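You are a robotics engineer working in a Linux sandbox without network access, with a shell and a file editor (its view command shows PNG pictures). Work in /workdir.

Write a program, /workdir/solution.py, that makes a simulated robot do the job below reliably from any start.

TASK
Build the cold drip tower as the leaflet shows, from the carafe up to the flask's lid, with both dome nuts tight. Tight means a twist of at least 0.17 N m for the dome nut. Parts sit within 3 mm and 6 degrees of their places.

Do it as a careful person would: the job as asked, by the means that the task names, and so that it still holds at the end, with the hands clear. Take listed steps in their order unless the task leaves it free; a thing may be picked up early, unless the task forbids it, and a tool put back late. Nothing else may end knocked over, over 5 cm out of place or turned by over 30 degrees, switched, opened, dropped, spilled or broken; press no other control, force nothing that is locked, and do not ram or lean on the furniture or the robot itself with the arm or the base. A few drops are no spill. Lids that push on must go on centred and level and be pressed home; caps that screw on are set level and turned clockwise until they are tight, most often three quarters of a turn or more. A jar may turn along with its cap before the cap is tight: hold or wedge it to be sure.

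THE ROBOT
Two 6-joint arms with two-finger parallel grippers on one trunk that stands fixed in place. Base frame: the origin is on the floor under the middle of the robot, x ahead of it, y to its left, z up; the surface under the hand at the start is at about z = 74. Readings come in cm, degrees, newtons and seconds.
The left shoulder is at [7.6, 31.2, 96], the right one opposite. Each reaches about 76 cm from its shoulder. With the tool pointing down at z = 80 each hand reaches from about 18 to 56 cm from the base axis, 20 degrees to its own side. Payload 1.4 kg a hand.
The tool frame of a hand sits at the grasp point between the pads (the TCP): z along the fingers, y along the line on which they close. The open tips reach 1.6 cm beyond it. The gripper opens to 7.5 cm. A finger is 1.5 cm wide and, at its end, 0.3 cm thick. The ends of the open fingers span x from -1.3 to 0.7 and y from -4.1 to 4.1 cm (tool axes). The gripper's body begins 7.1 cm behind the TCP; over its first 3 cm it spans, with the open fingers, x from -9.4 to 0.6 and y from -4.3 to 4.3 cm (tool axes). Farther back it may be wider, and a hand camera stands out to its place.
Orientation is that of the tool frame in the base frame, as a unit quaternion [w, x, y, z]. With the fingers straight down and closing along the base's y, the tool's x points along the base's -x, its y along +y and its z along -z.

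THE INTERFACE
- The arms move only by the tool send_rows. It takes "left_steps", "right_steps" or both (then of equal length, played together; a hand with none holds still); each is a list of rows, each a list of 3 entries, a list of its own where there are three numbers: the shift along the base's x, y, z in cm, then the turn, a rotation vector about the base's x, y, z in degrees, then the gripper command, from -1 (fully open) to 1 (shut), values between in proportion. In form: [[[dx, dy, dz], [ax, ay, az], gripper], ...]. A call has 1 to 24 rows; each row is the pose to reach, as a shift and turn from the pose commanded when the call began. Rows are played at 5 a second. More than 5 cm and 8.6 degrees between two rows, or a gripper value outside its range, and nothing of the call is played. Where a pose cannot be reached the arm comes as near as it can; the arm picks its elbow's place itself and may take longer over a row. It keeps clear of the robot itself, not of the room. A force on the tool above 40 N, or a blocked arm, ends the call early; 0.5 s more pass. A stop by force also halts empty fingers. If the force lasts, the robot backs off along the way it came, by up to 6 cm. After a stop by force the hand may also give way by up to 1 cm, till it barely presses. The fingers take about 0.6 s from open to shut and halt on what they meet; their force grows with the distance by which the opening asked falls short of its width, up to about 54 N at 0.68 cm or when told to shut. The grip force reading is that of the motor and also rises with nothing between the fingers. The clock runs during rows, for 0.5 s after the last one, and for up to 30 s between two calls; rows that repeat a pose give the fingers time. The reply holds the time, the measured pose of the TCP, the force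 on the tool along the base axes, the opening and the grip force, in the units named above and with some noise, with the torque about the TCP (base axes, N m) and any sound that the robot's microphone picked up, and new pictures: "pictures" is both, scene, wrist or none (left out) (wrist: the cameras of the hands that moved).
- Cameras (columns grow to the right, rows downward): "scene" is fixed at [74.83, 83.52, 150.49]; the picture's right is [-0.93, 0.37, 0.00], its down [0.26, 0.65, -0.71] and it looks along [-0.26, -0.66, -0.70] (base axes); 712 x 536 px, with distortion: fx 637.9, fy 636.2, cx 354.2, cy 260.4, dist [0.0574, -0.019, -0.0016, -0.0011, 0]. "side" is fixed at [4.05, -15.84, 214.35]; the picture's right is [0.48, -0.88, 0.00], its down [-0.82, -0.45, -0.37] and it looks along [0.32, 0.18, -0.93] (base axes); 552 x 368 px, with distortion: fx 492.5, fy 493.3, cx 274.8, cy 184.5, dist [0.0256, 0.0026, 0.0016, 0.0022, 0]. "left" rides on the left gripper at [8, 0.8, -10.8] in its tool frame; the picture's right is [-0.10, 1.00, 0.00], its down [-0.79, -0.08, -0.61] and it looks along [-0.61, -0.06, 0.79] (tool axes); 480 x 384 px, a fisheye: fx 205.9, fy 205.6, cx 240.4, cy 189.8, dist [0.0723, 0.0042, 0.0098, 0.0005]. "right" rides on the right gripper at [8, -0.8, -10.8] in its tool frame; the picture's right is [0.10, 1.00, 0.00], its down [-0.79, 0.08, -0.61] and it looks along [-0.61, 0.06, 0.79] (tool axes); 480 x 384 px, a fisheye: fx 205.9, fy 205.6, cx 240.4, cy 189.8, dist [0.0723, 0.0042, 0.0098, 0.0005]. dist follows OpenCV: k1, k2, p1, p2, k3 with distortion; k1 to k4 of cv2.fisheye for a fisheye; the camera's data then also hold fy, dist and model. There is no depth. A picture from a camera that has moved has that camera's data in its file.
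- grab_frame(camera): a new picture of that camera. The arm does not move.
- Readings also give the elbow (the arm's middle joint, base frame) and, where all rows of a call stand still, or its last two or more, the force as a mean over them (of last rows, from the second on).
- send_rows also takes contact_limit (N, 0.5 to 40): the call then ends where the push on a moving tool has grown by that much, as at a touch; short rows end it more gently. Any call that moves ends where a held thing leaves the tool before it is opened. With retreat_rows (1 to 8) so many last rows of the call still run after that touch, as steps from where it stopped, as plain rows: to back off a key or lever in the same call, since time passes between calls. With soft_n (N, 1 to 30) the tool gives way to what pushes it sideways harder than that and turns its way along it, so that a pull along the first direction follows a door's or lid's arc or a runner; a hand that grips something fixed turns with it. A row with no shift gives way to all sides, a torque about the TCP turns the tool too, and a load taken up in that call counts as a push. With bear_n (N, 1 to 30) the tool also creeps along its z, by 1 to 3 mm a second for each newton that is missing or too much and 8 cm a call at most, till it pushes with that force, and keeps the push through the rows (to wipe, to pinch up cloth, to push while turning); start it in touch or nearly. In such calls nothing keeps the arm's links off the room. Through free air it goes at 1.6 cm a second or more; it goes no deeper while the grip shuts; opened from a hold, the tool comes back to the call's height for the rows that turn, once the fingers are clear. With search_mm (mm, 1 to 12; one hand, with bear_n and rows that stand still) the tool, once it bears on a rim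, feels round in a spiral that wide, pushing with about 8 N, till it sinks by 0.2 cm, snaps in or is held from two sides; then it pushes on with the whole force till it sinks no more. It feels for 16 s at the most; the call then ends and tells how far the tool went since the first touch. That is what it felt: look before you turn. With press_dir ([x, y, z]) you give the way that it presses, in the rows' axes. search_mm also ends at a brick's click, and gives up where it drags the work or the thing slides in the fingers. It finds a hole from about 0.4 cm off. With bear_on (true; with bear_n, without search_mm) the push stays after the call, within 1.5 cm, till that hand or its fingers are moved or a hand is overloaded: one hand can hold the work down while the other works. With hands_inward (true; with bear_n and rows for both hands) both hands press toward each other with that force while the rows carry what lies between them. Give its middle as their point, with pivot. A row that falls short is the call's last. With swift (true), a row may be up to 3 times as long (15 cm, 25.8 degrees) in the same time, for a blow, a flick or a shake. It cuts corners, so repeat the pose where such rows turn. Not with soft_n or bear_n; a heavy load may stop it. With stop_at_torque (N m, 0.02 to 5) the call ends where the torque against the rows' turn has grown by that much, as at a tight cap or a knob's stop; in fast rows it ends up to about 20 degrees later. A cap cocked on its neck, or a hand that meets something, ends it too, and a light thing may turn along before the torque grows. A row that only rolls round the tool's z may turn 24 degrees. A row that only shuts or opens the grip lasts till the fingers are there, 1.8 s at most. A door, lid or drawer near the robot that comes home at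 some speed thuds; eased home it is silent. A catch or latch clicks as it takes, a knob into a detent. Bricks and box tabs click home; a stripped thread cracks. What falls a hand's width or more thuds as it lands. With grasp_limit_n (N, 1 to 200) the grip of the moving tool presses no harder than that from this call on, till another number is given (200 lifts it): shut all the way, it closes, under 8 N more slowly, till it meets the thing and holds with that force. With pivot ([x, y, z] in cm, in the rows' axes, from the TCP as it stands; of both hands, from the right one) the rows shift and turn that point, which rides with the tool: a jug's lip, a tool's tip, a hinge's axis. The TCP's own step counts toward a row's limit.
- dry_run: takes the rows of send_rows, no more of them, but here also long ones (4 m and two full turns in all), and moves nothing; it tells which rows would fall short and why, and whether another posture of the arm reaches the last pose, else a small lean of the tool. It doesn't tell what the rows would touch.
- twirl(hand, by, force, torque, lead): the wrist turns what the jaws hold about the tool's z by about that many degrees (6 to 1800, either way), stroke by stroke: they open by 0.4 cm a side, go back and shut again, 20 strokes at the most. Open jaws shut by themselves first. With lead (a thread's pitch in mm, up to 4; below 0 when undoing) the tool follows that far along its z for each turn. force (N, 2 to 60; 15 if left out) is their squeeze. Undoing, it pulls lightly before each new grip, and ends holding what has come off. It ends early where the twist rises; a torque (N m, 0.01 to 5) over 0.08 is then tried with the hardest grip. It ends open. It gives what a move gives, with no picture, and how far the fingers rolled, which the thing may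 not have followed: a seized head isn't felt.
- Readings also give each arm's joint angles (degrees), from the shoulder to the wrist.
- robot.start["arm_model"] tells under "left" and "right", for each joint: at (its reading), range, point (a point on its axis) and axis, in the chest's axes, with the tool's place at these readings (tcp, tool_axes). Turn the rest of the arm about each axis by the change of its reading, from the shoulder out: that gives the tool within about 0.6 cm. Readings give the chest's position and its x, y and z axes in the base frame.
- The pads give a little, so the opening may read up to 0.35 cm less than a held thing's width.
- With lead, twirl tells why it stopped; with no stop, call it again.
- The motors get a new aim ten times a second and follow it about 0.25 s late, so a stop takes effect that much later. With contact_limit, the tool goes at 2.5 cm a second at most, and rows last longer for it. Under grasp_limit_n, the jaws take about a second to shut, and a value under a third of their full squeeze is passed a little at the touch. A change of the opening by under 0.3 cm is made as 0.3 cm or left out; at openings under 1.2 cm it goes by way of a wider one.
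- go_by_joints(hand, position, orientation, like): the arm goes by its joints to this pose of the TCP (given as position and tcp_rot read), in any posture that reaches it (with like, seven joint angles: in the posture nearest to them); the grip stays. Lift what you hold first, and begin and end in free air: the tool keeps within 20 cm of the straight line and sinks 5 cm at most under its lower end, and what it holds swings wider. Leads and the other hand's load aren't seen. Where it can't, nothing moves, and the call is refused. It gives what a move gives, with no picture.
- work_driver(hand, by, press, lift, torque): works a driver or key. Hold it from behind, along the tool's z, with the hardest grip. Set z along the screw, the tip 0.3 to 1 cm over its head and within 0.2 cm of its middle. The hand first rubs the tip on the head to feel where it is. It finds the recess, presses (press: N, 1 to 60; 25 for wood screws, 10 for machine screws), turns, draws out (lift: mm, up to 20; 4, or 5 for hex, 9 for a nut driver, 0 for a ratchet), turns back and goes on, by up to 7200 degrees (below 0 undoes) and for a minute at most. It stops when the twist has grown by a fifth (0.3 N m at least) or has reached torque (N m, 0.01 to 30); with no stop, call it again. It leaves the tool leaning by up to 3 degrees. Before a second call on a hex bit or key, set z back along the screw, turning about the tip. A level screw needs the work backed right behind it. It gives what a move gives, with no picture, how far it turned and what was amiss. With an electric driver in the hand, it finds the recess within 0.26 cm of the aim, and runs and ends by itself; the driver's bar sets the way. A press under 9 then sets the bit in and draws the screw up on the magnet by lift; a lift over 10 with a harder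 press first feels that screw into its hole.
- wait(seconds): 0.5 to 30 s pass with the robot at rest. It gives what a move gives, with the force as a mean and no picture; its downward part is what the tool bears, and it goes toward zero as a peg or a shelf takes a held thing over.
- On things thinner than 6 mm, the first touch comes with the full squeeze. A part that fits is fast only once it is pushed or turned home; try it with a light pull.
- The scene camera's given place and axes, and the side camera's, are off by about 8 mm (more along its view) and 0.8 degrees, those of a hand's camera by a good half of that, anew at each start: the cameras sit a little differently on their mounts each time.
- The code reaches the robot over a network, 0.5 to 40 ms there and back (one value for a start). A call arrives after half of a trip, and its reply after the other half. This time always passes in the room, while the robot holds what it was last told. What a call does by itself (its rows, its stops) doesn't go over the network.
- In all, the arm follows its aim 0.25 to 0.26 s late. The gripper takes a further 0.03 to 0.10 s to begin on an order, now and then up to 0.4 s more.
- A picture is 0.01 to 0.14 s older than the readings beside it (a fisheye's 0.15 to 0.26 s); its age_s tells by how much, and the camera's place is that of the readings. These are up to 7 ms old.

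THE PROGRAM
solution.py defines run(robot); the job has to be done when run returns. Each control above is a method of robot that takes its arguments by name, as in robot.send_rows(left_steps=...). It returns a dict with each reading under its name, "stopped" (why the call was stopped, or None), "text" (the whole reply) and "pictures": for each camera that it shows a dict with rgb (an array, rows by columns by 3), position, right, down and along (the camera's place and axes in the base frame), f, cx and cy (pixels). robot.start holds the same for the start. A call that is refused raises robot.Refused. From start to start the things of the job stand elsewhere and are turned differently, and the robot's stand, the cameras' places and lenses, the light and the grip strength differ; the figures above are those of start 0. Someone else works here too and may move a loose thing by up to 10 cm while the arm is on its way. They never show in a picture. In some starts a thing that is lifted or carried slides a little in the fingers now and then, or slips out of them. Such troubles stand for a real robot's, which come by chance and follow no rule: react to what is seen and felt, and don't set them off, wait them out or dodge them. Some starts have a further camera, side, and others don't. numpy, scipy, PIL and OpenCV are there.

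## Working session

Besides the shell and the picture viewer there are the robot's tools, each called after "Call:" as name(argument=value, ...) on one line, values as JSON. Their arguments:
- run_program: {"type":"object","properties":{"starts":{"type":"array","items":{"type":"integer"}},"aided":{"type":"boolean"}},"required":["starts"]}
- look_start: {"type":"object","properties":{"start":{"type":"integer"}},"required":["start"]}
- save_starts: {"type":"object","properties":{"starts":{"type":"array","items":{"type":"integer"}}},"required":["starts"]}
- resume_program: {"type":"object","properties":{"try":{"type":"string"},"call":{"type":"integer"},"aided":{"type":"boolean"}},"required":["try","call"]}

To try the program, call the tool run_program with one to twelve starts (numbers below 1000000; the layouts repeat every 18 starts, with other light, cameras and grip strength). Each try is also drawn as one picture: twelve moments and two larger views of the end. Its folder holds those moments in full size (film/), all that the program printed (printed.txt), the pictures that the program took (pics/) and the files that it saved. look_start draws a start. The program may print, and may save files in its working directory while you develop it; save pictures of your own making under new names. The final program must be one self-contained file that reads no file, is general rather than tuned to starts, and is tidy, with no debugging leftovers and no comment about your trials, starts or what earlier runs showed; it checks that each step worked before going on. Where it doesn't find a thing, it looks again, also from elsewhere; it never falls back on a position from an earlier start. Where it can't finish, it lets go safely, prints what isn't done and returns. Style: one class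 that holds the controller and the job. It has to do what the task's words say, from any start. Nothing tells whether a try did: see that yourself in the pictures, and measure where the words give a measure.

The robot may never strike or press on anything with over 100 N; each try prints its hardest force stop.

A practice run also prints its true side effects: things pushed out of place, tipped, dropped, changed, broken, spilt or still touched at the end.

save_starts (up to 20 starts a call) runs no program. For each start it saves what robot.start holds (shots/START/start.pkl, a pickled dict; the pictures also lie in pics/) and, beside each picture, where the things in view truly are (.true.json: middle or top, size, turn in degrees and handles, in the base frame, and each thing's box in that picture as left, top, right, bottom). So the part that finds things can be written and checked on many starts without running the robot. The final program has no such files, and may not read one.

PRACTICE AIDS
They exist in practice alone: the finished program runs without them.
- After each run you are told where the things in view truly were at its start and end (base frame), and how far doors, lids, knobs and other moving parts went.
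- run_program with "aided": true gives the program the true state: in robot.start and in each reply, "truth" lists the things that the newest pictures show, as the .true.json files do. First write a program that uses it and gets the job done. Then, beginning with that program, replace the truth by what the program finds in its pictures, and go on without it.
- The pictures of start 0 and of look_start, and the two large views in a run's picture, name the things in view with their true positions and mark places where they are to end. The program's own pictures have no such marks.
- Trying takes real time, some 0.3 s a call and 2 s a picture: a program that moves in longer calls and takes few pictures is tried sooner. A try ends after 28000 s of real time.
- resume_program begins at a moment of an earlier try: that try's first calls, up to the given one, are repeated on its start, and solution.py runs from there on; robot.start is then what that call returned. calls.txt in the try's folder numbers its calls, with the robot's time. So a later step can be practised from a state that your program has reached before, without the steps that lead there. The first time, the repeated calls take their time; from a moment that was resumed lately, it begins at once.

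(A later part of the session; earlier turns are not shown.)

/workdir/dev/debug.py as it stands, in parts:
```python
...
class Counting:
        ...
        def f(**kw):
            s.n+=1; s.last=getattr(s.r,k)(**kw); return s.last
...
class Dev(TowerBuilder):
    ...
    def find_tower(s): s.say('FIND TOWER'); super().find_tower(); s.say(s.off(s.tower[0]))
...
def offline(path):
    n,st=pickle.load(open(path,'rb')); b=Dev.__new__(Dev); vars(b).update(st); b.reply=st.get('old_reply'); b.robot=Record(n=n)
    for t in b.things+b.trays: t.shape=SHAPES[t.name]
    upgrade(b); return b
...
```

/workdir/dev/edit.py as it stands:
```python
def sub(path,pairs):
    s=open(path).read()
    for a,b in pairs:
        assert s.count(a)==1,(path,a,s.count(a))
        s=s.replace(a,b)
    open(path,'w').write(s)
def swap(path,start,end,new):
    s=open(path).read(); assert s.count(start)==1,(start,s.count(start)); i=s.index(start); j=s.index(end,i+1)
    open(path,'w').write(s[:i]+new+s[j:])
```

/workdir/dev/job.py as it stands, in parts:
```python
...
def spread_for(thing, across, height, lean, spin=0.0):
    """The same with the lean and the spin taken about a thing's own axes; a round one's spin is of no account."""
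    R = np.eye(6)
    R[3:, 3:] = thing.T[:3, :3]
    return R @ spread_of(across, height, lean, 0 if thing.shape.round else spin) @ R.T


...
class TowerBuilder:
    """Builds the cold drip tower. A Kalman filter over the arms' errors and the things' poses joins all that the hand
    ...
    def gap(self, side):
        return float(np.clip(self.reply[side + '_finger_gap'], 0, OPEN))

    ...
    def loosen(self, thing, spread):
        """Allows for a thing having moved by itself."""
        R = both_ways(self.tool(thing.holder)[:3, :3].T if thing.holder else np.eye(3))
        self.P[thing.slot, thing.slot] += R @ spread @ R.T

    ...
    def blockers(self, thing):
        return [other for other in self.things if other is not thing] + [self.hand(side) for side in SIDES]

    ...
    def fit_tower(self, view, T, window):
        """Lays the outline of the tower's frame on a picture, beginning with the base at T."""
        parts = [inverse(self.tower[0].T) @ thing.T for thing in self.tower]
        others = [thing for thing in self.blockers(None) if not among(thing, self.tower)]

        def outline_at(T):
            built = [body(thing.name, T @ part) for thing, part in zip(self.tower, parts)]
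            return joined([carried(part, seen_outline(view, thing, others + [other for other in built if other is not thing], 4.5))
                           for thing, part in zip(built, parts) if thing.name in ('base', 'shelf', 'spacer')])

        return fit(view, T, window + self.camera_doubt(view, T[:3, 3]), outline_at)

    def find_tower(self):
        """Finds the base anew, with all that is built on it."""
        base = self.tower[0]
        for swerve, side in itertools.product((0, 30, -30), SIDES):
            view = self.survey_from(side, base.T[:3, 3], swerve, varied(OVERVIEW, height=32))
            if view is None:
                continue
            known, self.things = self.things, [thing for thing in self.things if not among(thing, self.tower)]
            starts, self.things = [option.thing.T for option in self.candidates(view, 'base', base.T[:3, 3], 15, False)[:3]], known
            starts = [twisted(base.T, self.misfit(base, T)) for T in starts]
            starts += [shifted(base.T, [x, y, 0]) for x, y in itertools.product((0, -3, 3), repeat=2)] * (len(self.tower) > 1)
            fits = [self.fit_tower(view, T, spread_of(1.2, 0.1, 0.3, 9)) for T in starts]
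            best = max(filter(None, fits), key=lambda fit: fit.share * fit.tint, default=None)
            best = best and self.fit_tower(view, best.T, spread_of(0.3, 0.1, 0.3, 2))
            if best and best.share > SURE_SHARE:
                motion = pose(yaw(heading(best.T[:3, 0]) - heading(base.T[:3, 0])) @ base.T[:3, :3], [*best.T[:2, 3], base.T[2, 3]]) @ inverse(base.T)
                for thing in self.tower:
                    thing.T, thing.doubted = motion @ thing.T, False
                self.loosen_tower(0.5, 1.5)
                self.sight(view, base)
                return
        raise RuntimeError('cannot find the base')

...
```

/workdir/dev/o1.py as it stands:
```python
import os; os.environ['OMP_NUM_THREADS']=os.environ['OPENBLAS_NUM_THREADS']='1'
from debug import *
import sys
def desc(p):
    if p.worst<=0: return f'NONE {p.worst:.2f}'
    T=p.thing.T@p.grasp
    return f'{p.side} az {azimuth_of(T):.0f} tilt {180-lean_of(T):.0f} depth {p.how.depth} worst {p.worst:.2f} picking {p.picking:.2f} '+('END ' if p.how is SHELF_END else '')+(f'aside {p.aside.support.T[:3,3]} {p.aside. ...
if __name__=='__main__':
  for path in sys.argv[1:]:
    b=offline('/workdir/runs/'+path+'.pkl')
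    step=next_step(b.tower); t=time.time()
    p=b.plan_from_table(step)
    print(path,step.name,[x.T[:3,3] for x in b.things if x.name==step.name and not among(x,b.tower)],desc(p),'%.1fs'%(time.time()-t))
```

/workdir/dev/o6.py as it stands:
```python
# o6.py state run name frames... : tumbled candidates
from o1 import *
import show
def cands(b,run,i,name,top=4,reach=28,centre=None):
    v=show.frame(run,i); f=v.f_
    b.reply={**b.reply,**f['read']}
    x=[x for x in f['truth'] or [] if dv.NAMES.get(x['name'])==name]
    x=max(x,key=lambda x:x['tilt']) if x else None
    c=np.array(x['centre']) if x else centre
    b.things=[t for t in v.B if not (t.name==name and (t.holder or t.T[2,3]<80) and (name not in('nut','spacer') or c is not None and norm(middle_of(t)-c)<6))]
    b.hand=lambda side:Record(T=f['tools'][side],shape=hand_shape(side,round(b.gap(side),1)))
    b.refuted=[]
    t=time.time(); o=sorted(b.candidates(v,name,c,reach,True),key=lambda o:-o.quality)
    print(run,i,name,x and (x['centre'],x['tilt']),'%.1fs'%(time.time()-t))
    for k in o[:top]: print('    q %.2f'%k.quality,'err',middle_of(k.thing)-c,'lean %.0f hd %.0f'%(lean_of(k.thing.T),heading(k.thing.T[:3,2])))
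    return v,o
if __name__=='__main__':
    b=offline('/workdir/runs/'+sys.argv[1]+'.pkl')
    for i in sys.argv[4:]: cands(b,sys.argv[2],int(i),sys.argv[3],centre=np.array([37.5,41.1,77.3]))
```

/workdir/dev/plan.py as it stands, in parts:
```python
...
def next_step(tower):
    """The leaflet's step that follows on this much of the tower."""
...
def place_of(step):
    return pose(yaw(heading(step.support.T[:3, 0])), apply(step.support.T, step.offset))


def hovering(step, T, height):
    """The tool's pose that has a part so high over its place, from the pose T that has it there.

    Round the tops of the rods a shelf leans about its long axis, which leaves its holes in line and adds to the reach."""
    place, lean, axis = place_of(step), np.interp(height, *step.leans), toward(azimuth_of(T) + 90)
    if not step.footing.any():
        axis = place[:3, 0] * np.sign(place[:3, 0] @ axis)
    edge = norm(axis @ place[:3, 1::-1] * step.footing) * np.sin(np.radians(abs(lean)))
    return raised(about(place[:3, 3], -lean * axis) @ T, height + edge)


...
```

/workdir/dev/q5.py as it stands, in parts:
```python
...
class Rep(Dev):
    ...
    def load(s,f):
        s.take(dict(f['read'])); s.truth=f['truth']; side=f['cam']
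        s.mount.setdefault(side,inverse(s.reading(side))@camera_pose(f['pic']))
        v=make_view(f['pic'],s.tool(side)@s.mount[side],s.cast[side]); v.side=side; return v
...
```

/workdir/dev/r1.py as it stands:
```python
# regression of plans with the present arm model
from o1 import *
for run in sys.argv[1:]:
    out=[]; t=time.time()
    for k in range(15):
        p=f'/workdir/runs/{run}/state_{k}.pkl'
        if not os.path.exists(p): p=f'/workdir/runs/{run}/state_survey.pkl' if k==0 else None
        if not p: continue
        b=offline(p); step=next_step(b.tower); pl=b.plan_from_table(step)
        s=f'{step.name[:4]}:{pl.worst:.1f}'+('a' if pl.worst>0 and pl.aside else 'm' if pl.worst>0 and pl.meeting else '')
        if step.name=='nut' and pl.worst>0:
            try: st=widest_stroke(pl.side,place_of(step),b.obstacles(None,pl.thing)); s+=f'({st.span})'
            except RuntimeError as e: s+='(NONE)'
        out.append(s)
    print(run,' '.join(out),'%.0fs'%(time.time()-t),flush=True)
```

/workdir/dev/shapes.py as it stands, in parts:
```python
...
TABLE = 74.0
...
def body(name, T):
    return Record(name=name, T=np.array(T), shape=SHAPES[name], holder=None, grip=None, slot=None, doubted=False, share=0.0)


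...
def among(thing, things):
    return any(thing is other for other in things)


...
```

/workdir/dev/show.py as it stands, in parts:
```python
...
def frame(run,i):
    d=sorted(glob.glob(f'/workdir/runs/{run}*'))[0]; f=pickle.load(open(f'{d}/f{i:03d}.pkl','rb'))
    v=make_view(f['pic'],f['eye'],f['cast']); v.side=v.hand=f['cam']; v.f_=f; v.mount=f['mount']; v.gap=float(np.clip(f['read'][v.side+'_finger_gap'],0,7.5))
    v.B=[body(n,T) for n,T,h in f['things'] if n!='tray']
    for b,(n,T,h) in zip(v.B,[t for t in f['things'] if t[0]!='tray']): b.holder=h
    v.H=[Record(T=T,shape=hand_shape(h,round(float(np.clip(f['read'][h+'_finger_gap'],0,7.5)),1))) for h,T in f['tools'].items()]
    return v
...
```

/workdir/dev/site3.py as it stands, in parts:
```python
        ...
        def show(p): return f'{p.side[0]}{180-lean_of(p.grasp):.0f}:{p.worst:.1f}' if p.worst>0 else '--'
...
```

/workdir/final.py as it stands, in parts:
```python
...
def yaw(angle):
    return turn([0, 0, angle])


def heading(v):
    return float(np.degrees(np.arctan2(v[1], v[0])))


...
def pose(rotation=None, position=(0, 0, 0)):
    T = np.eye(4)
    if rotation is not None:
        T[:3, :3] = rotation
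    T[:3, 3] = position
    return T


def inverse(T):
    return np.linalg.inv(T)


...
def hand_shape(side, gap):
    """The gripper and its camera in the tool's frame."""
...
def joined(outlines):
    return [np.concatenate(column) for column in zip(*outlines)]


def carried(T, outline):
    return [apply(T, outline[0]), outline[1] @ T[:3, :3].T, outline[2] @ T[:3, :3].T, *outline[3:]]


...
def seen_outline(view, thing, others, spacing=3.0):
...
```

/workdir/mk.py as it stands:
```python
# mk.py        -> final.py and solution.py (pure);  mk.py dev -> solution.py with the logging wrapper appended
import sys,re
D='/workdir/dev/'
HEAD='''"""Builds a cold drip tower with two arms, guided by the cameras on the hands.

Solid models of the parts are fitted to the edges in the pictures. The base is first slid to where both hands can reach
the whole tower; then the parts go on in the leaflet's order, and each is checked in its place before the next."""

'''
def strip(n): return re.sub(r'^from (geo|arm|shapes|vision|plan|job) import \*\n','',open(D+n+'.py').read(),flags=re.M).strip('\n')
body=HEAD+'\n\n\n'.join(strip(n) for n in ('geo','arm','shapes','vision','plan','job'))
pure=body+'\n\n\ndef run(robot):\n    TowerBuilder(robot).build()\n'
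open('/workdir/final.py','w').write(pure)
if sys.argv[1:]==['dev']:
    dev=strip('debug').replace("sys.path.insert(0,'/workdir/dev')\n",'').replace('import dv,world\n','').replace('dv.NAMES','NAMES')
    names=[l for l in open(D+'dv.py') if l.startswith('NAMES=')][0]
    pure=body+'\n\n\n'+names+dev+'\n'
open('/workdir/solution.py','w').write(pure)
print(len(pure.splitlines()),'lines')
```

```bash
cd /workdir/dev; cat show.py | head -30; grep -n "FIND TOWER" -A3 ../runs/055_start55/log.txt | cut -c1-150 | head -24;  grep -n "FIND TOWER" -A3 ../runs/055_start67/log.txt | cut -c1-150 | head -14; cat /tmp/r1a.txt /tmp/r1b.txt
```

```text
# show.py run name half frames...   : patches round a thing with the estimated outlines (top row: bare)
from dv import *
import glob
def frame(run,i):
    d=sorted(glob.glob(f'/workdir/runs/{run}*'))[0]; f=pickle.load(open(f'{d}/f{i:03d}.pkl','rb'))
    v=make_view(f['pic'],f['eye'],f['cast']); v.side=v.hand=f['cam']; v.f_=f; v.mount=f['mount']; v.gap=float(np.clip(f['read'][v.side+'_finger_gap'],0,7.5))
    v.B=[body(n,T) for n,T,h in f['things'] if n!='tray']
    for b,(n,T,h) in zip(v.B,[t for t in f['things'] if t[0]!='tray']): b.holder=h
    v.H=[Record(T=T,shape=hand_shape(h,round(float(np.clip(f['read'][h+'_finger_gap'],0,7.5)),1))) for h,T in f['tools'].items()]
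    return v
if __name__=='__main__':
    run,name,half=sys.argv[1],sys.argv[2],float(sys.argv[3]); cols=[]
    ids=list(map(int,sys.argv[4:])); n=min(440,1760//len(ids))
    for i in ids:
        v=frame(run,i)
        if name=='all':
            cols.append(overlay(v,v.B,2 if len(ids)<3 else 1,others=v.B+v.H,flip=True)); continue
        b=max([b for b in v.B if b.name==name.rstrip('-')],key=lambda b:b.T[2,3]*(-1 if name[-1]=='-' else 1))
        a=patch(v,b,half,b.shape.height/2,n,dots=False); c=patch(v,b,half,b.shape.height/2,n,others=v.B+v.H)
        cv2.putText(a,f'f{i} {v.side}',(3,14),0,.5,(255,255,0)); cols.append(np.vstack([a,c]))
    if name=='all' and len(cols)>3:
        cols+=[cols[0]*0]*(-len(cols)%3); cols=[np.vstack([np.hstack(cols[k:k+3]) for k in range(0,len(cols),3)])]
    cv2.imwrite('/workdir/v/s.png',np.hstack(cols)[...,::-1])
26:[34 60s] FIND TOWER
27-[37 65s]   f10 look l base:0.71/0.8/225 flas:0.94/0.7/64 shel:0.85/0.9/72 shel:0.93/1.0/92 
28-[37 65s]   f11 find l ['base'] base:0.91/0.8/230 base err[ 0.27 -0.16  0.01] lean 0.0/0
29-[37 65s] err[ 0.24 -0.14  0.05] lean 0.1/0
--
325:[362 476s] FIND TOWER
326-[364 479s]   f174 look l shel:0.23/0.4/83! base:0.34/0.6/148! beak:0.27/0.5/39! spac:0.92/0.9/52 
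327-[364 479s]   f175 find l ['base']  
328-[367 486s]   f175 look r shel:0.25/0.6/96! base:0.19/0.5/138! beak:0.20/0.2/37! spac:0.47/0.2/28? 
--
340:[378 512s] FIND TOWER
341-[381 519s]   f180 look l shel:0.22/0.4/94! base:0.37/0.6/140! beak:0.28/0.5/39! spac:0.98/0.9/52 
342-[381 519s]   f181 find l ['base']  
343-[384 526s]   f181 look r shel:0.39/0.6/107! base:0.21/0.5/147! beak:0.21/0.2/40! spac:0.47/0.2/28? 
--
355:[395 551s] FIND TOWER
356-[398 558s]   f186 look l shel:0.21/0.4/87! base:0.33/0.6/141! beak:0.28/0.5/39! spac:0.98/0.9/52 
357-[398 558s]   f187 find l ['base']  
358-[401 565s]   f187 look r shel:0.31/0.6/105! base:0.15/0.5/150! beak:0.22/0.1/45! spac:0.48/0.2/27? 
--
370:[412 590s] FIND TOWER
371-[415 597s]   f192 look l shel:0.23/0.5/87! base:0.34/0.6/140! beak:0.25/0.5/38! spac:0.98/0.9/52 
372-[415 597s]   f193 find l ['base']  
373-[418 604s]   f193 look r shel:0.31/0.6/106! base:0.21/0.5/153! beak:0.20/0.2/37! spac:0.48/0.2/27? 
26:[35 67s] FIND TOWER
27-[38 70s]   f10 look l base:0.81/0.9/203 flas:0.82/0.5/58 shel:0.78/1.0/96 shel:0.48/0.8/44? 
28-[38 70s]   f11 find l ['base'] base:0.81/0.9/206 base err[0.03 0.34 0.01] lean 0.0/0
29-[38 70s] err[-0.04  0.39  0.01] lean 0.0/0
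--
703:[966 1491s] FIND TOWER
704-[968 1495s]   f343 look l shel:0.29/0.4/147! shel:0.35/0.6/90! base:0.41/0.6/91! spac:0.44/0.7/25? 
705-[968 1495s]   f344 find l ['base']  
706-[970 1497s]   f344 look l shel:0.31/0.4/147! shel:0.44/0.7/86? base:0.36/0.6/96! spac:0.65/0.5/33 
--
721:[979 1509s] FIND TOWER
722-[981 1512s]   f349 look l shel:0.30/0.4/147! shel:0.41/0.7/92! base:0.42/0.6/98! spac:0.40/0.6/15? 
723-[981 1512s]   f350 find l ['base']  
724-[983 1514s]   f350 look l shel:0.31/0.4/148! shel:0.40/0.7/91! base:0.32/0.5/96! spac:0.63/0.6/27 
055_start64 cara:1.1 coll:1.8 shel:2.6 beak:1.6 filt:1.7 dish:1.5 spac:1.2 spac:1.2 shel:0.4 nut:2.1(140) nut:1.9(140) valv:2.4 seal:3.0 flas:3.0 lid:2.8 16s
055_start68 cara:0.9 coll:1.3 shel:2.2 beak:1.1 filt:1.2 dish:1.2 spac:1.2 spac:1.1 shel:0.6a nut:1.1(110) nut:1.2(140) valv:2.3 seal:2.2 flas:3.0 lid:1.8 17s
```

```bash
cd /workdir/dev; ls ../runs/055_start54 | grep state; timeout 250 python3 o6.py 055_start54/state_14 055_start54 lid 407 408; cat /tmp/r1a.txt /tmp/r1b.txt
```

```text
state_0.pkl
state_1.pkl
state_10.pkl
state_11.pkl
state_12.pkl
state_13.pkl
state_14.pkl
state_2.pkl
state_3.pkl
state_4.pkl
state_5.pkl
state_6.pkl
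state_7.pkl
state_8.pkl
state_9.pkl
state_survey.pkl
state_t1.pkl
state_t2.pkl
state_t3.pkl
state_t4.pkl
state_t5.pkl
state_t6.pkl
state_t7.pkl
state_t8.pkl
state_t9.pkl
055_start54 407 lid ([45.6, 35.8, 75.9], 0) 5.6s
    q 0.76 err [ 0.73  0.51 -0.34] lean 4 hd -165
    q 0.72 err [0.1  0.44 0.08] lean 3 hd -165
    q 0.35 err [ -1.37 -27.83   2.82] lean 129 hd -119
    q 0.28 err [ -4.72 -25.21   1.92] lean 146 hd 170
055_start54 408 lid ([45.6, 35.8, 75.9], 0) 7.2s
    q 0.62 err [0.45 0.13 0.12] lean 3 hd -171
    q 0.19 err [  1.12 -27.76  -0.48] lean 141 hd -121
    q 0.18 err [-3.84 -9.22 -0.29] lean 144 hd 63
    q 0.16 err [  0.44 -25.8   -0.34] lean 144 hd -131
055_start64 cara:1.1 coll:1.8 shel:2.6 beak:1.6 filt:1.7 dish:1.5 spac:1.2 spac:1.2 shel:0.4 nut:2.1(140) nut:1.9(140) valv:2.4 seal:3.0 flas:3.0 lid:2.8 16s
055_start68 cara:0.9 coll:1.3 shel:2.2 beak:1.1 filt:1.2 dish:1.2 spac:1.2 spac:1.1 shel:0.6a nut:1.1(110) nut:1.2(140) valv:2.3 seal:2.2 flas:3.0 lid:1.8 17s
```

```bash
cd /workdir/dev; cat > o7.py <<'EOT'
from o1 import *
import show
for run,st,ids in (('055_start55','state_t3',(174,175,180)),('055_start67',None,(343,344))):
    import glob
    st=st or sorted(glob.glob(f'/workdir/runs/{run}/state_t*.pkl'),key=os.path.getmtime)[-2].split('/')[-1][:-4]
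    for i in ids:
        b=offline(f'/workdir/runs/{run}/{st}.pkl'); v=show.frame(run,i); f=v.f_
        b.reply={**b.reply,**f['read']}; b.shares=[]; b.truth=f['truth']
        b.hand=lambda side:Record(T=f['tools'][side],shape=hand_shape(side,round(b.gap(side),1)))
        b.tool=lambda side:f['tools'][side]
        n=[0]
        def sf(*a,**k):
            n[0]+=1
            return v if n[0]==1 else None
        b.survey_from=sf; t=time.time(); T0=b.tower[0].T.copy()
        keep=b.fit_tower; log=[]
        b.fit_tower=lambda *a:(log.append(keep(*a)),log[-1])[1]
        try: TowerBuilder.find_tower(b); r='found'
        except RuntimeError as e: r=str(e)
        x=[x for x in f['truth'] if x['name']=='drip tower base']
        print(run,st,i,r,len(b.tower),'was',T0[:2,3],'%.0f'%heading(T0[:3,0]),'now',b.tower[0].T[:3,3],'%.0f'%heading(b.tower[0].T[:3,0]),x and (x[0]['centre'],x[0]['yaw']),['%.2f'%(l.share if l else 0) for l in log],'%.1fs'%(time.time()-t))
EOT
timeout 280 python3 o7.py;  cat /tmp/r1a.txt /tmp/r1b.txt
```

```text
055_start55 state_t3 174 found 8 was [38.66  2.48] -4 now [35.58 -0.13 73.77] -25 ([35.3, 0.2, 87.8], -25.0) ['0.71', '0.44', '0.31', '0.69', '0.57', '0.35', '0.66', '0.64', '0.25', '0.29', '0.51', '0.25', '0.73'] 3.7s
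055_start55 state_t3 175 found 8 was [38.66  2.48] -4 now [35.38 -0.   73.77] -25 ([35.3, 0.2, 87.8], -25.0) ['0.77', '0.33', '0.44', '0.79', '0.79', '0.38', '0.79', '0.79', '0.25', '0.31', '0.30', '0.25', '0.79'] 3.5s
055_start55 state_t3 180 found 8 was [38.66  2.48] -4 now [35.57 -0.05 73.77] -25 ([35.3, 0.2, 87.8], -25.0) ['0.67', '0.42', '0.56', '0.68', '0.56', '0.32', '0.58', '0.68', '0.31', '0.33', '0.40', '0.28', '0.69'] 3.6s
055_start67 state_t9 343 cannot find the base 11 was [44.63  9.04] 90 now [44.63  9.04 74.04] 90 ([46.0, 7.6, 87.8], 80.0) ['0.35', '0.38', '0.30', '0.46', '0.47', '0.53', '0.52', '0.53', '0.32', '0.47', '0.49', '0.44', '0.52'] 6.1s
055_start67 state_t9 344 cannot find the base 11 was [44.63  9.04] 90 now [44.63  9.04 74.04] 90 ([46.0, 7.6, 87.8], 80.0) ['0.50', '0.43', '0.33', '0.49', '0.48', '0.47', '0.50', '0.47', '0.35', '0.48', '0.47', '0.45', '0.52'] 5.9s
055_start64 cara:1.1 coll:1.8 shel:2.6 beak:1.6 filt:1.7 dish:1.5 spac:1.2 spac:1.2 shel:0.4 nut:2.1(140) nut:1.9(140) valv:2.4 seal:3.0 flas:3.0 lid:2.8 16s
055_start66 cara:1.2 coll:1.8 shel:2.3 beak:1.5 filt:1.6 dish:1.5 spac:1.1 spac:1.1 shel:1.9a nut:2.3(120) nut:1.6(140) valv:2.3 seal:2.3 flas:3.0 lid:2.2 19s
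055_start68 cara:0.9 coll:1.3 shel:2.2 beak:1.1 filt:1.2 dish:1.2 spac:1.2 spac:1.1 shel:0.6a nut:1.1(110) nut:1.2(140) valv:2.3 seal:2.2 flas:3.0 lid:1.8 17s
055_start70 cara:1.0 coll:1.4 shel:2.0 beak:1.2 filt:1.6 dish:1.1 spac:1.2 spac:1.2 shel:1.1 nut:1.0a(120) nut:0.4a(105) valv:1.8 seal:1.0 flas:3.0 lid:1.6 43s
```

```bash
cd /workdir/dev; python3 show.py 055_start67 all 0 343 344; python3 - <<'EOT'
import pickle
f=pickle.load(open('/workdir/runs/055_start67/f343.pkl','rb'))
for x in f['truth']: print(x['name'],x['centre'],x['tilt'],x['yaw'])
EOT
sed -n 690,706p ../runs/055_start67/log.txt | cut -c1-170; cat /tmp/r1a.txt /tmp/r1b.txt
```

```text
drip tower base [46.0, 7.6, 87.8] 0 80.0
small carafe [46.1, 7.6, 79.9] 0 -89.0
drip collar [46.2, 7.5, 84.4] 0 -107.0
tower shelf [46.0, 7.5, 99.8] 0 80.0
tower shelf [46.1, 7.6, 88.1] 0 -100.0
spacer tube [47.4, 15.2, 94.0] 0 -140.0
spacer tube [44.7, -0.1, 94.0] 0 -78.0
grounds beaker [46.1, 7.6, 91.1] 0 -71.0
stem filter [46.2, 7.6, 91.5] 0 -132.0
spreader dish [46.1, 7.6, 94.9] 0 -93.0
drip valve [47.1, -17.6, 76.4] 0 -92.0
flask seal [42.7, 46.1, 75.5] 0 -91.0
water flask [61.4, 32.7, 79.1] 0 -91.0
flask lid [42.5, 37.1, 75.9] 0 -91.0
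dome nut [47.3, 15.3, 101.6] 0 63.0
dome nut [44.5, -0.1, 101.6] 0 59.0
[953 1475s]   f338 look r shel:0.18/0.3/177! spac:0.70/0.9/34 shel:0.19/0.5/95! base:0.29/0.6/74! nut:0.93/0.9/66 err[0.31 0.68 0.31] lean 1.7/0
[956 1478s]   f339 look r shel:0.20/0.5/192! spac:0.85/0.9/37 shel:0.21/0.5/95! base:0.27/0.6/90! nut:0.92/0.9/64 err[0.33 0.7  0.29] lean 1.3/0
[962 1485s]   f340 look r shel:0.18/0.4/199! spac:0.78/1.0/36 shel:0.18/0.5/96! base:0.36/0.6/89! nut*:0.85/0.9/70 err[0.16 0.61 0.59] lean 5.3/0
[962 1485s]  gap 2.31 grip moved [ 0.14  0.04  0.31  0.39 -0.43 -0.54]
[962 1485s] seat nut
[965 1491s]   f341 look r shel:0.13/0.4/188! spac:0.80/1.0/34 shel:0.14/0.5/94! beak:0.22/0.7/52! base:0.29/0.6/90! nut*:0.90/0.9/71 err[0.06 0.51 0.52] lean 4.1/0
[965 1491s] TRUTH elsewhere shelf [46.0, 7.5, 99.8] tilt 0 yaw 80.0
[965 1491s] TRUTH elsewhere spacer [47.4, 15.2, 94.0] tilt 0 yaw -140.0
[965 1491s] TRUTH elsewhere filter [46.2, 7.6, 91.5] tilt 0 yaw -132.0
[966 1491s]   f342 look l shel:0.31/0.4/121! shel:0.53/0.7/28? beak:-? spac:0.88/1.0/16 base:-? nut*:0.63/0.7/27 err[0.23 0.62 0.42] lean 3.8/0
[966 1491s]    miss [-0.09  0.81 -0.39  3.37 -1.74  0.  ] true [-1.48  0.08 -0.01] 0 F [5.2, 3.2, -6.1] lag [-0.82  0.01  3.31] gap 2.27
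[966 1491s] TROUBLE RuntimeError('the base is not to be seen where it should be') inspect:779 < seat:785 < add_part:939 < persist:1035
[966 1491s] == saved t6
[966 1491s] FIND TOWER
[968 1495s]   f343 look l shel:0.29/0.4/147! shel:0.35/0.6/90! base:0.41/0.6/91! spac:0.44/0.7/25? 
[968 1495s]   f344 find l ['base']  
[970 1497s]   f344 look l shel:0.31/0.4/147! shel:0.44/0.7/86? base:0.36/0.6/96! spac:0.65/0.5/33 
055_start64 cara:1.1 coll:1.8 shel:2.6 beak:1.6 filt:1.7 dish:1.5 spac:1.2 spac:1.2 shel:0.4 nut:2.1(140) nut:1.9(140) valv:2.4 seal:3.0 flas:3.0 lid:2.8 16s
055_start66 cara:1.2 coll:1.8 shel:2.3 beak:1.5 filt:1.6 dish:1.5 spac:1.1 spac:1.1 shel:1.9a nut:2.3(120) nut:1.6(140) valv:2.3 seal:2.3 flas:3.0 lid:2.2 19s
055_start69 cara:1.1 coll:1.6 shel:1.5 beak:1.4 filt:1.5 dish:1.3 spac:1.2 spac:1.1 shel:1.5a nut:1.3(140) nut:1.0(130) valv:1.9 seal:1.9 flas:3.0 lid:1.4 34s
055_start68 cara:0.9 coll:1.3 shel:2.2 beak:1.1 filt:1.2 dish:1.2 spac:1.2 spac:1.1 shel:0.6a nut:1.1(110) nut:1.2(140) valv:2.3 seal:2.2 flas:3.0 lid:1.8 17s
055_start70 cara:1.0 coll:1.4 shel:2.0 beak:1.2 filt:1.6 dish:1.1 spac:1.2 spac:1.2 shel:1.1 nut:1.0a(120) nut:0.4a(105) valv:1.8 seal:1.0 flas:3.0 lid:1.6 43s
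```

View /workdir/v/s.png

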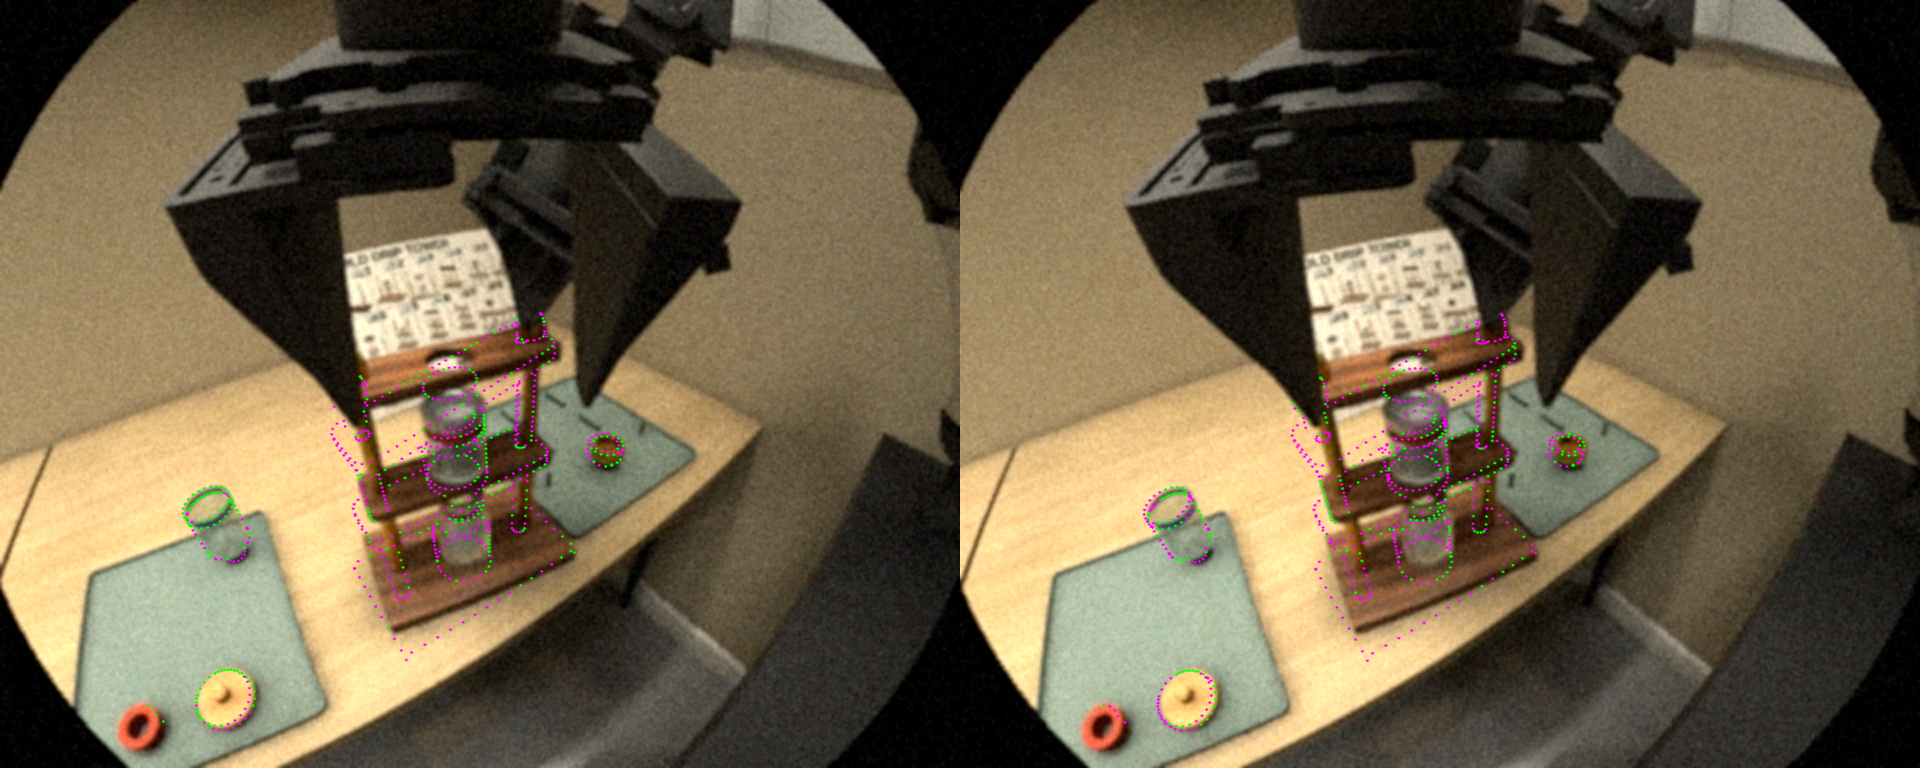

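```bash
cd /workdir/dev; cat > e4.py <<'EOT'
from edit import *
sub('plan.py',[
("""def hovering(step, T, height):""","""def tower_at(site, count):
    \"\"\"So many parts of the tower as the leaflet has them, from a base at this site up.\"\"\"
    tower = [body('base', site)]
    while len(tower) < count:
        step = next_step(tower)
        tower.append(body(step.name, place_of(step)))
    return tower


def hovering(step, T, height):"""),
])
sub('job.py',[
("""        parts = [inverse(self.tower[0].T) @ thing.T for thing in self.tower]
        others = [thing for thing in self.blockers(None) if not among(thing, self.tower)]

        def outline_at(T):
            built = [body(thing.name, T @ part) for thing, part in zip(self.tower, parts)]
            return joined([carried(part, seen_outline(view, thing, others + [other for other in built if other is not thing], 4.5))
                           for thing, part in zip(built, parts) if thing.name in ('base', 'shelf', 'spacer')])
""","""        others = [thing for thing in self.blockers(None) if not among(thing, self.tower)]

        def outline_at(T):
            built = tower_at(T, len(self.tower))
            return joined([carried(inverse(T) @ thing.T, seen_outline(view, thing, others + [other for other in built if other is not thing], 4.5))
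                           for thing in built if thing.name in ('base', 'shelf', 'spacer')])
"""),
("""                motion = pose(yaw(heading(best.T[:3, 0]) - heading(base.T[:3, 0])) @ base.T[:3, :3], [*best.T[:2, 3], base.T[2, 3]]) @ inverse(base.T)
                for thing in self.tower:
                    thing.T, thing.doubted = motion @ thing.T, False
""","""                site = pose(yaw(heading(best.T[:3, 0])), [*best.T[:2, 3], TABLE])
                for thing, part in zip(self.tower, tower_at(site, len(self.tower))):
                    thing.T, thing.doubted = part.T, False
                    self.loosen(thing, spread_for(thing, 0.1, 0.1, 1, 1) * (thing is not base))
"""),
])
EOT
python3 e4.py; grep -n "^TABLE" shapes.py; timeout 280 python3 o7.py;  cat /tmp/r1a.txt /tmp/r1b.txt; grep -h "base err" ../runs/055_start6*/log.txt | tail -8 | cut -c1-150
```

```text
12:TABLE = 74.0
055_start55 state_t3 174 found 8 was [38.66  2.48] -4 now [35.54  0.05 74.  ] -25 ([35.3, 0.2, 87.8], -25.0) ['0.71', '0.39', '0.34', '0.65', '0.62', '0.29', '0.68', '0.59', '0.28', '0.26', '0.37', '0.24', '0.71'] 4.0s
055_start55 state_t3 175 found 8 was [38.66  2.48] -4 now [35.36  0.02 74.  ] -25 ([35.3, 0.2, 87.8], -25.0) ['0.80', '0.32', '0.44', '0.79', '0.77', '0.37', '0.77', '0.81', '0.29', '0.30', '0.34', '0.28', '0.80'] 4.1s
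055_start55 state_t3 180 found 8 was [38.66  2.48] -4 now [35.69 -0.08 74.  ] -25 ([35.3, 0.2, 87.8], -25.0) ['0.68', '0.37', '0.61', '0.69', '0.60', '0.37', '0.67', '0.61', '0.31', '0.28', '0.41', '0.24', '0.68'] 4.3s
055_start67 state_t9 343 found 11 was [44.63  9.04] 90 now [46.09  7.83 74.  ] 80 ([46.0, 7.6, 87.8], 80.0) ['0.32', '0.33', '0.30', '0.73', '0.72', '0.74', '0.72', '0.73', '0.57', '0.73', '0.73', '0.71', '0.73'] 2.9s
055_start67 state_t9 344 found 11 was [44.63  9.04] 90 now [46.    7.68 74.  ] 80 ([46.0, 7.6, 87.8], 80.0) ['0.66', '0.41', '0.32', '0.76', '0.76', '0.75', '0.77', '0.76', '0.45', '0.76', '0.77', '0.69', '0.76'] 2.9s
055_start64 cara:1.1 coll:1.8 shel:2.6 beak:1.6 filt:1.7 dish:1.5 spac:1.2 spac:1.2 shel:0.4 nut:2.1(140) nut:1.9(140) valv:2.4 seal:3.0 flas:3.0 lid:2.8 16s
055_start66 cara:1.2 coll:1.8 shel:2.3 beak:1.5 filt:1.6 dish:1.5 spac:1.1 spac:1.1 shel:1.9a nut:2.3(120) nut:1.6(140) valv:2.3 seal:2.3 flas:3.0 lid:2.2 19s
055_start69 cara:1.1 coll:1.6 shel:1.5 beak:1.4 filt:1.5 dish:1.3 spac:1.2 spac:1.1 shel:1.5a nut:1.3(140) nut:1.0(130) valv:1.9 seal:1.9 flas:3.0 lid:1.4 34s
055_start56 cara:1.1 coll:1.8 shel:1.3 beak:1.4 filt:1.9 dish:1.4 spac:1.1 spac:1.1 shel:1.0 nut:1.1(95) nut:1.6(140) valv:2.1 seal:1.2 flas:3.0 lid:1.1 14s
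055_start67 cara:1.2 coll:2.0 shel:0.6a beak:1.7 filt:1.7 dish:1.6 spac:1.2 spac:1.2 shel:-9.0 nut:2.0(140) nut:2.2(130) 14s
055_start68 cara:0.9 coll:1.3 shel:2.2 beak:1.1 filt:1.2 dish:1.2 spac:1.2 spac:1.1 shel:0.6a nut:1.1(110) nut:1.2(140) valv:2.3 seal:2.2 flas:3.0 lid:1.8 17s
055_start70 cara:1.0 coll:1.4 shel:2.0 beak:1.2 filt:1.6 dish:1.1 spac:1.2 spac:1.2 shel:1.1 nut:1.0a(120) nut:0.4a(105) valv:1.8 seal:1.0 flas:3.0 lid:1.6 43s
055_start59 cara:1.1 coll:1.7 shel:1.8 beak:1.5 filt:1.8 dish:1.4 spac:1.1 spac:1.1 shel:1.1 nut:1.8(130) nut:1.4(140) valv:2.3 seal:2.2 flas:3.0 lid:1.1 19s
055_start55 cara:1.1 coll:1.7 shel:2.3 beak:1.5 filt:1.8 dish:1.4 spac:1.1 spac:1.2 8s
[3 4s]   f0 find l ['base'] base:0.93/0.9/172 base err[ 0.01 -0.63  0.  ] lean 0.0/0
[37 68s]   f11 find l ['base'] base:0.80/0.8/205 base err[0.35 0.06 0.  ] lean 0.0/0
[3 4s]   f0 find l ['base'] base:0.85/0.9/200 base err[-0.28 -0.66  0.  ] lean 0.0/0
[38 74s]   f11 find l ['base'] base:0.85/0.9/223 base err[ 0.25 -0.35  0.  ] lean 0.0/0
[3 4s]   f0 find l ['base'] base:0.82/0.9/194 base err[-0.39 -0.64 -0.  ] lean 0.0/0
[38 70s]   f11 find l ['base'] base:0.81/0.9/206 base err[0.03 0.34 0.01] lean 0.0/0
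[3 3s]   f0 find l ['base'] base:0.94/0.8/247 base err[-0.01  0.1  -0.  ] lean 0.0/0
[3 4s]   f0 find l ['base'] base:0.87/0.9/218 base err[ 0.56 -0.06  0.  ] lean 0.0/0
```

```bash
cd /workdir; pkill -f r1.py; python3 mk.py dev; python3 -c "import solution; print('ok')"; cp dev/job.py dev/job_059.py; cp dev/plan.py dev/plan_059.py
```

```text
2790 lines
ok
```

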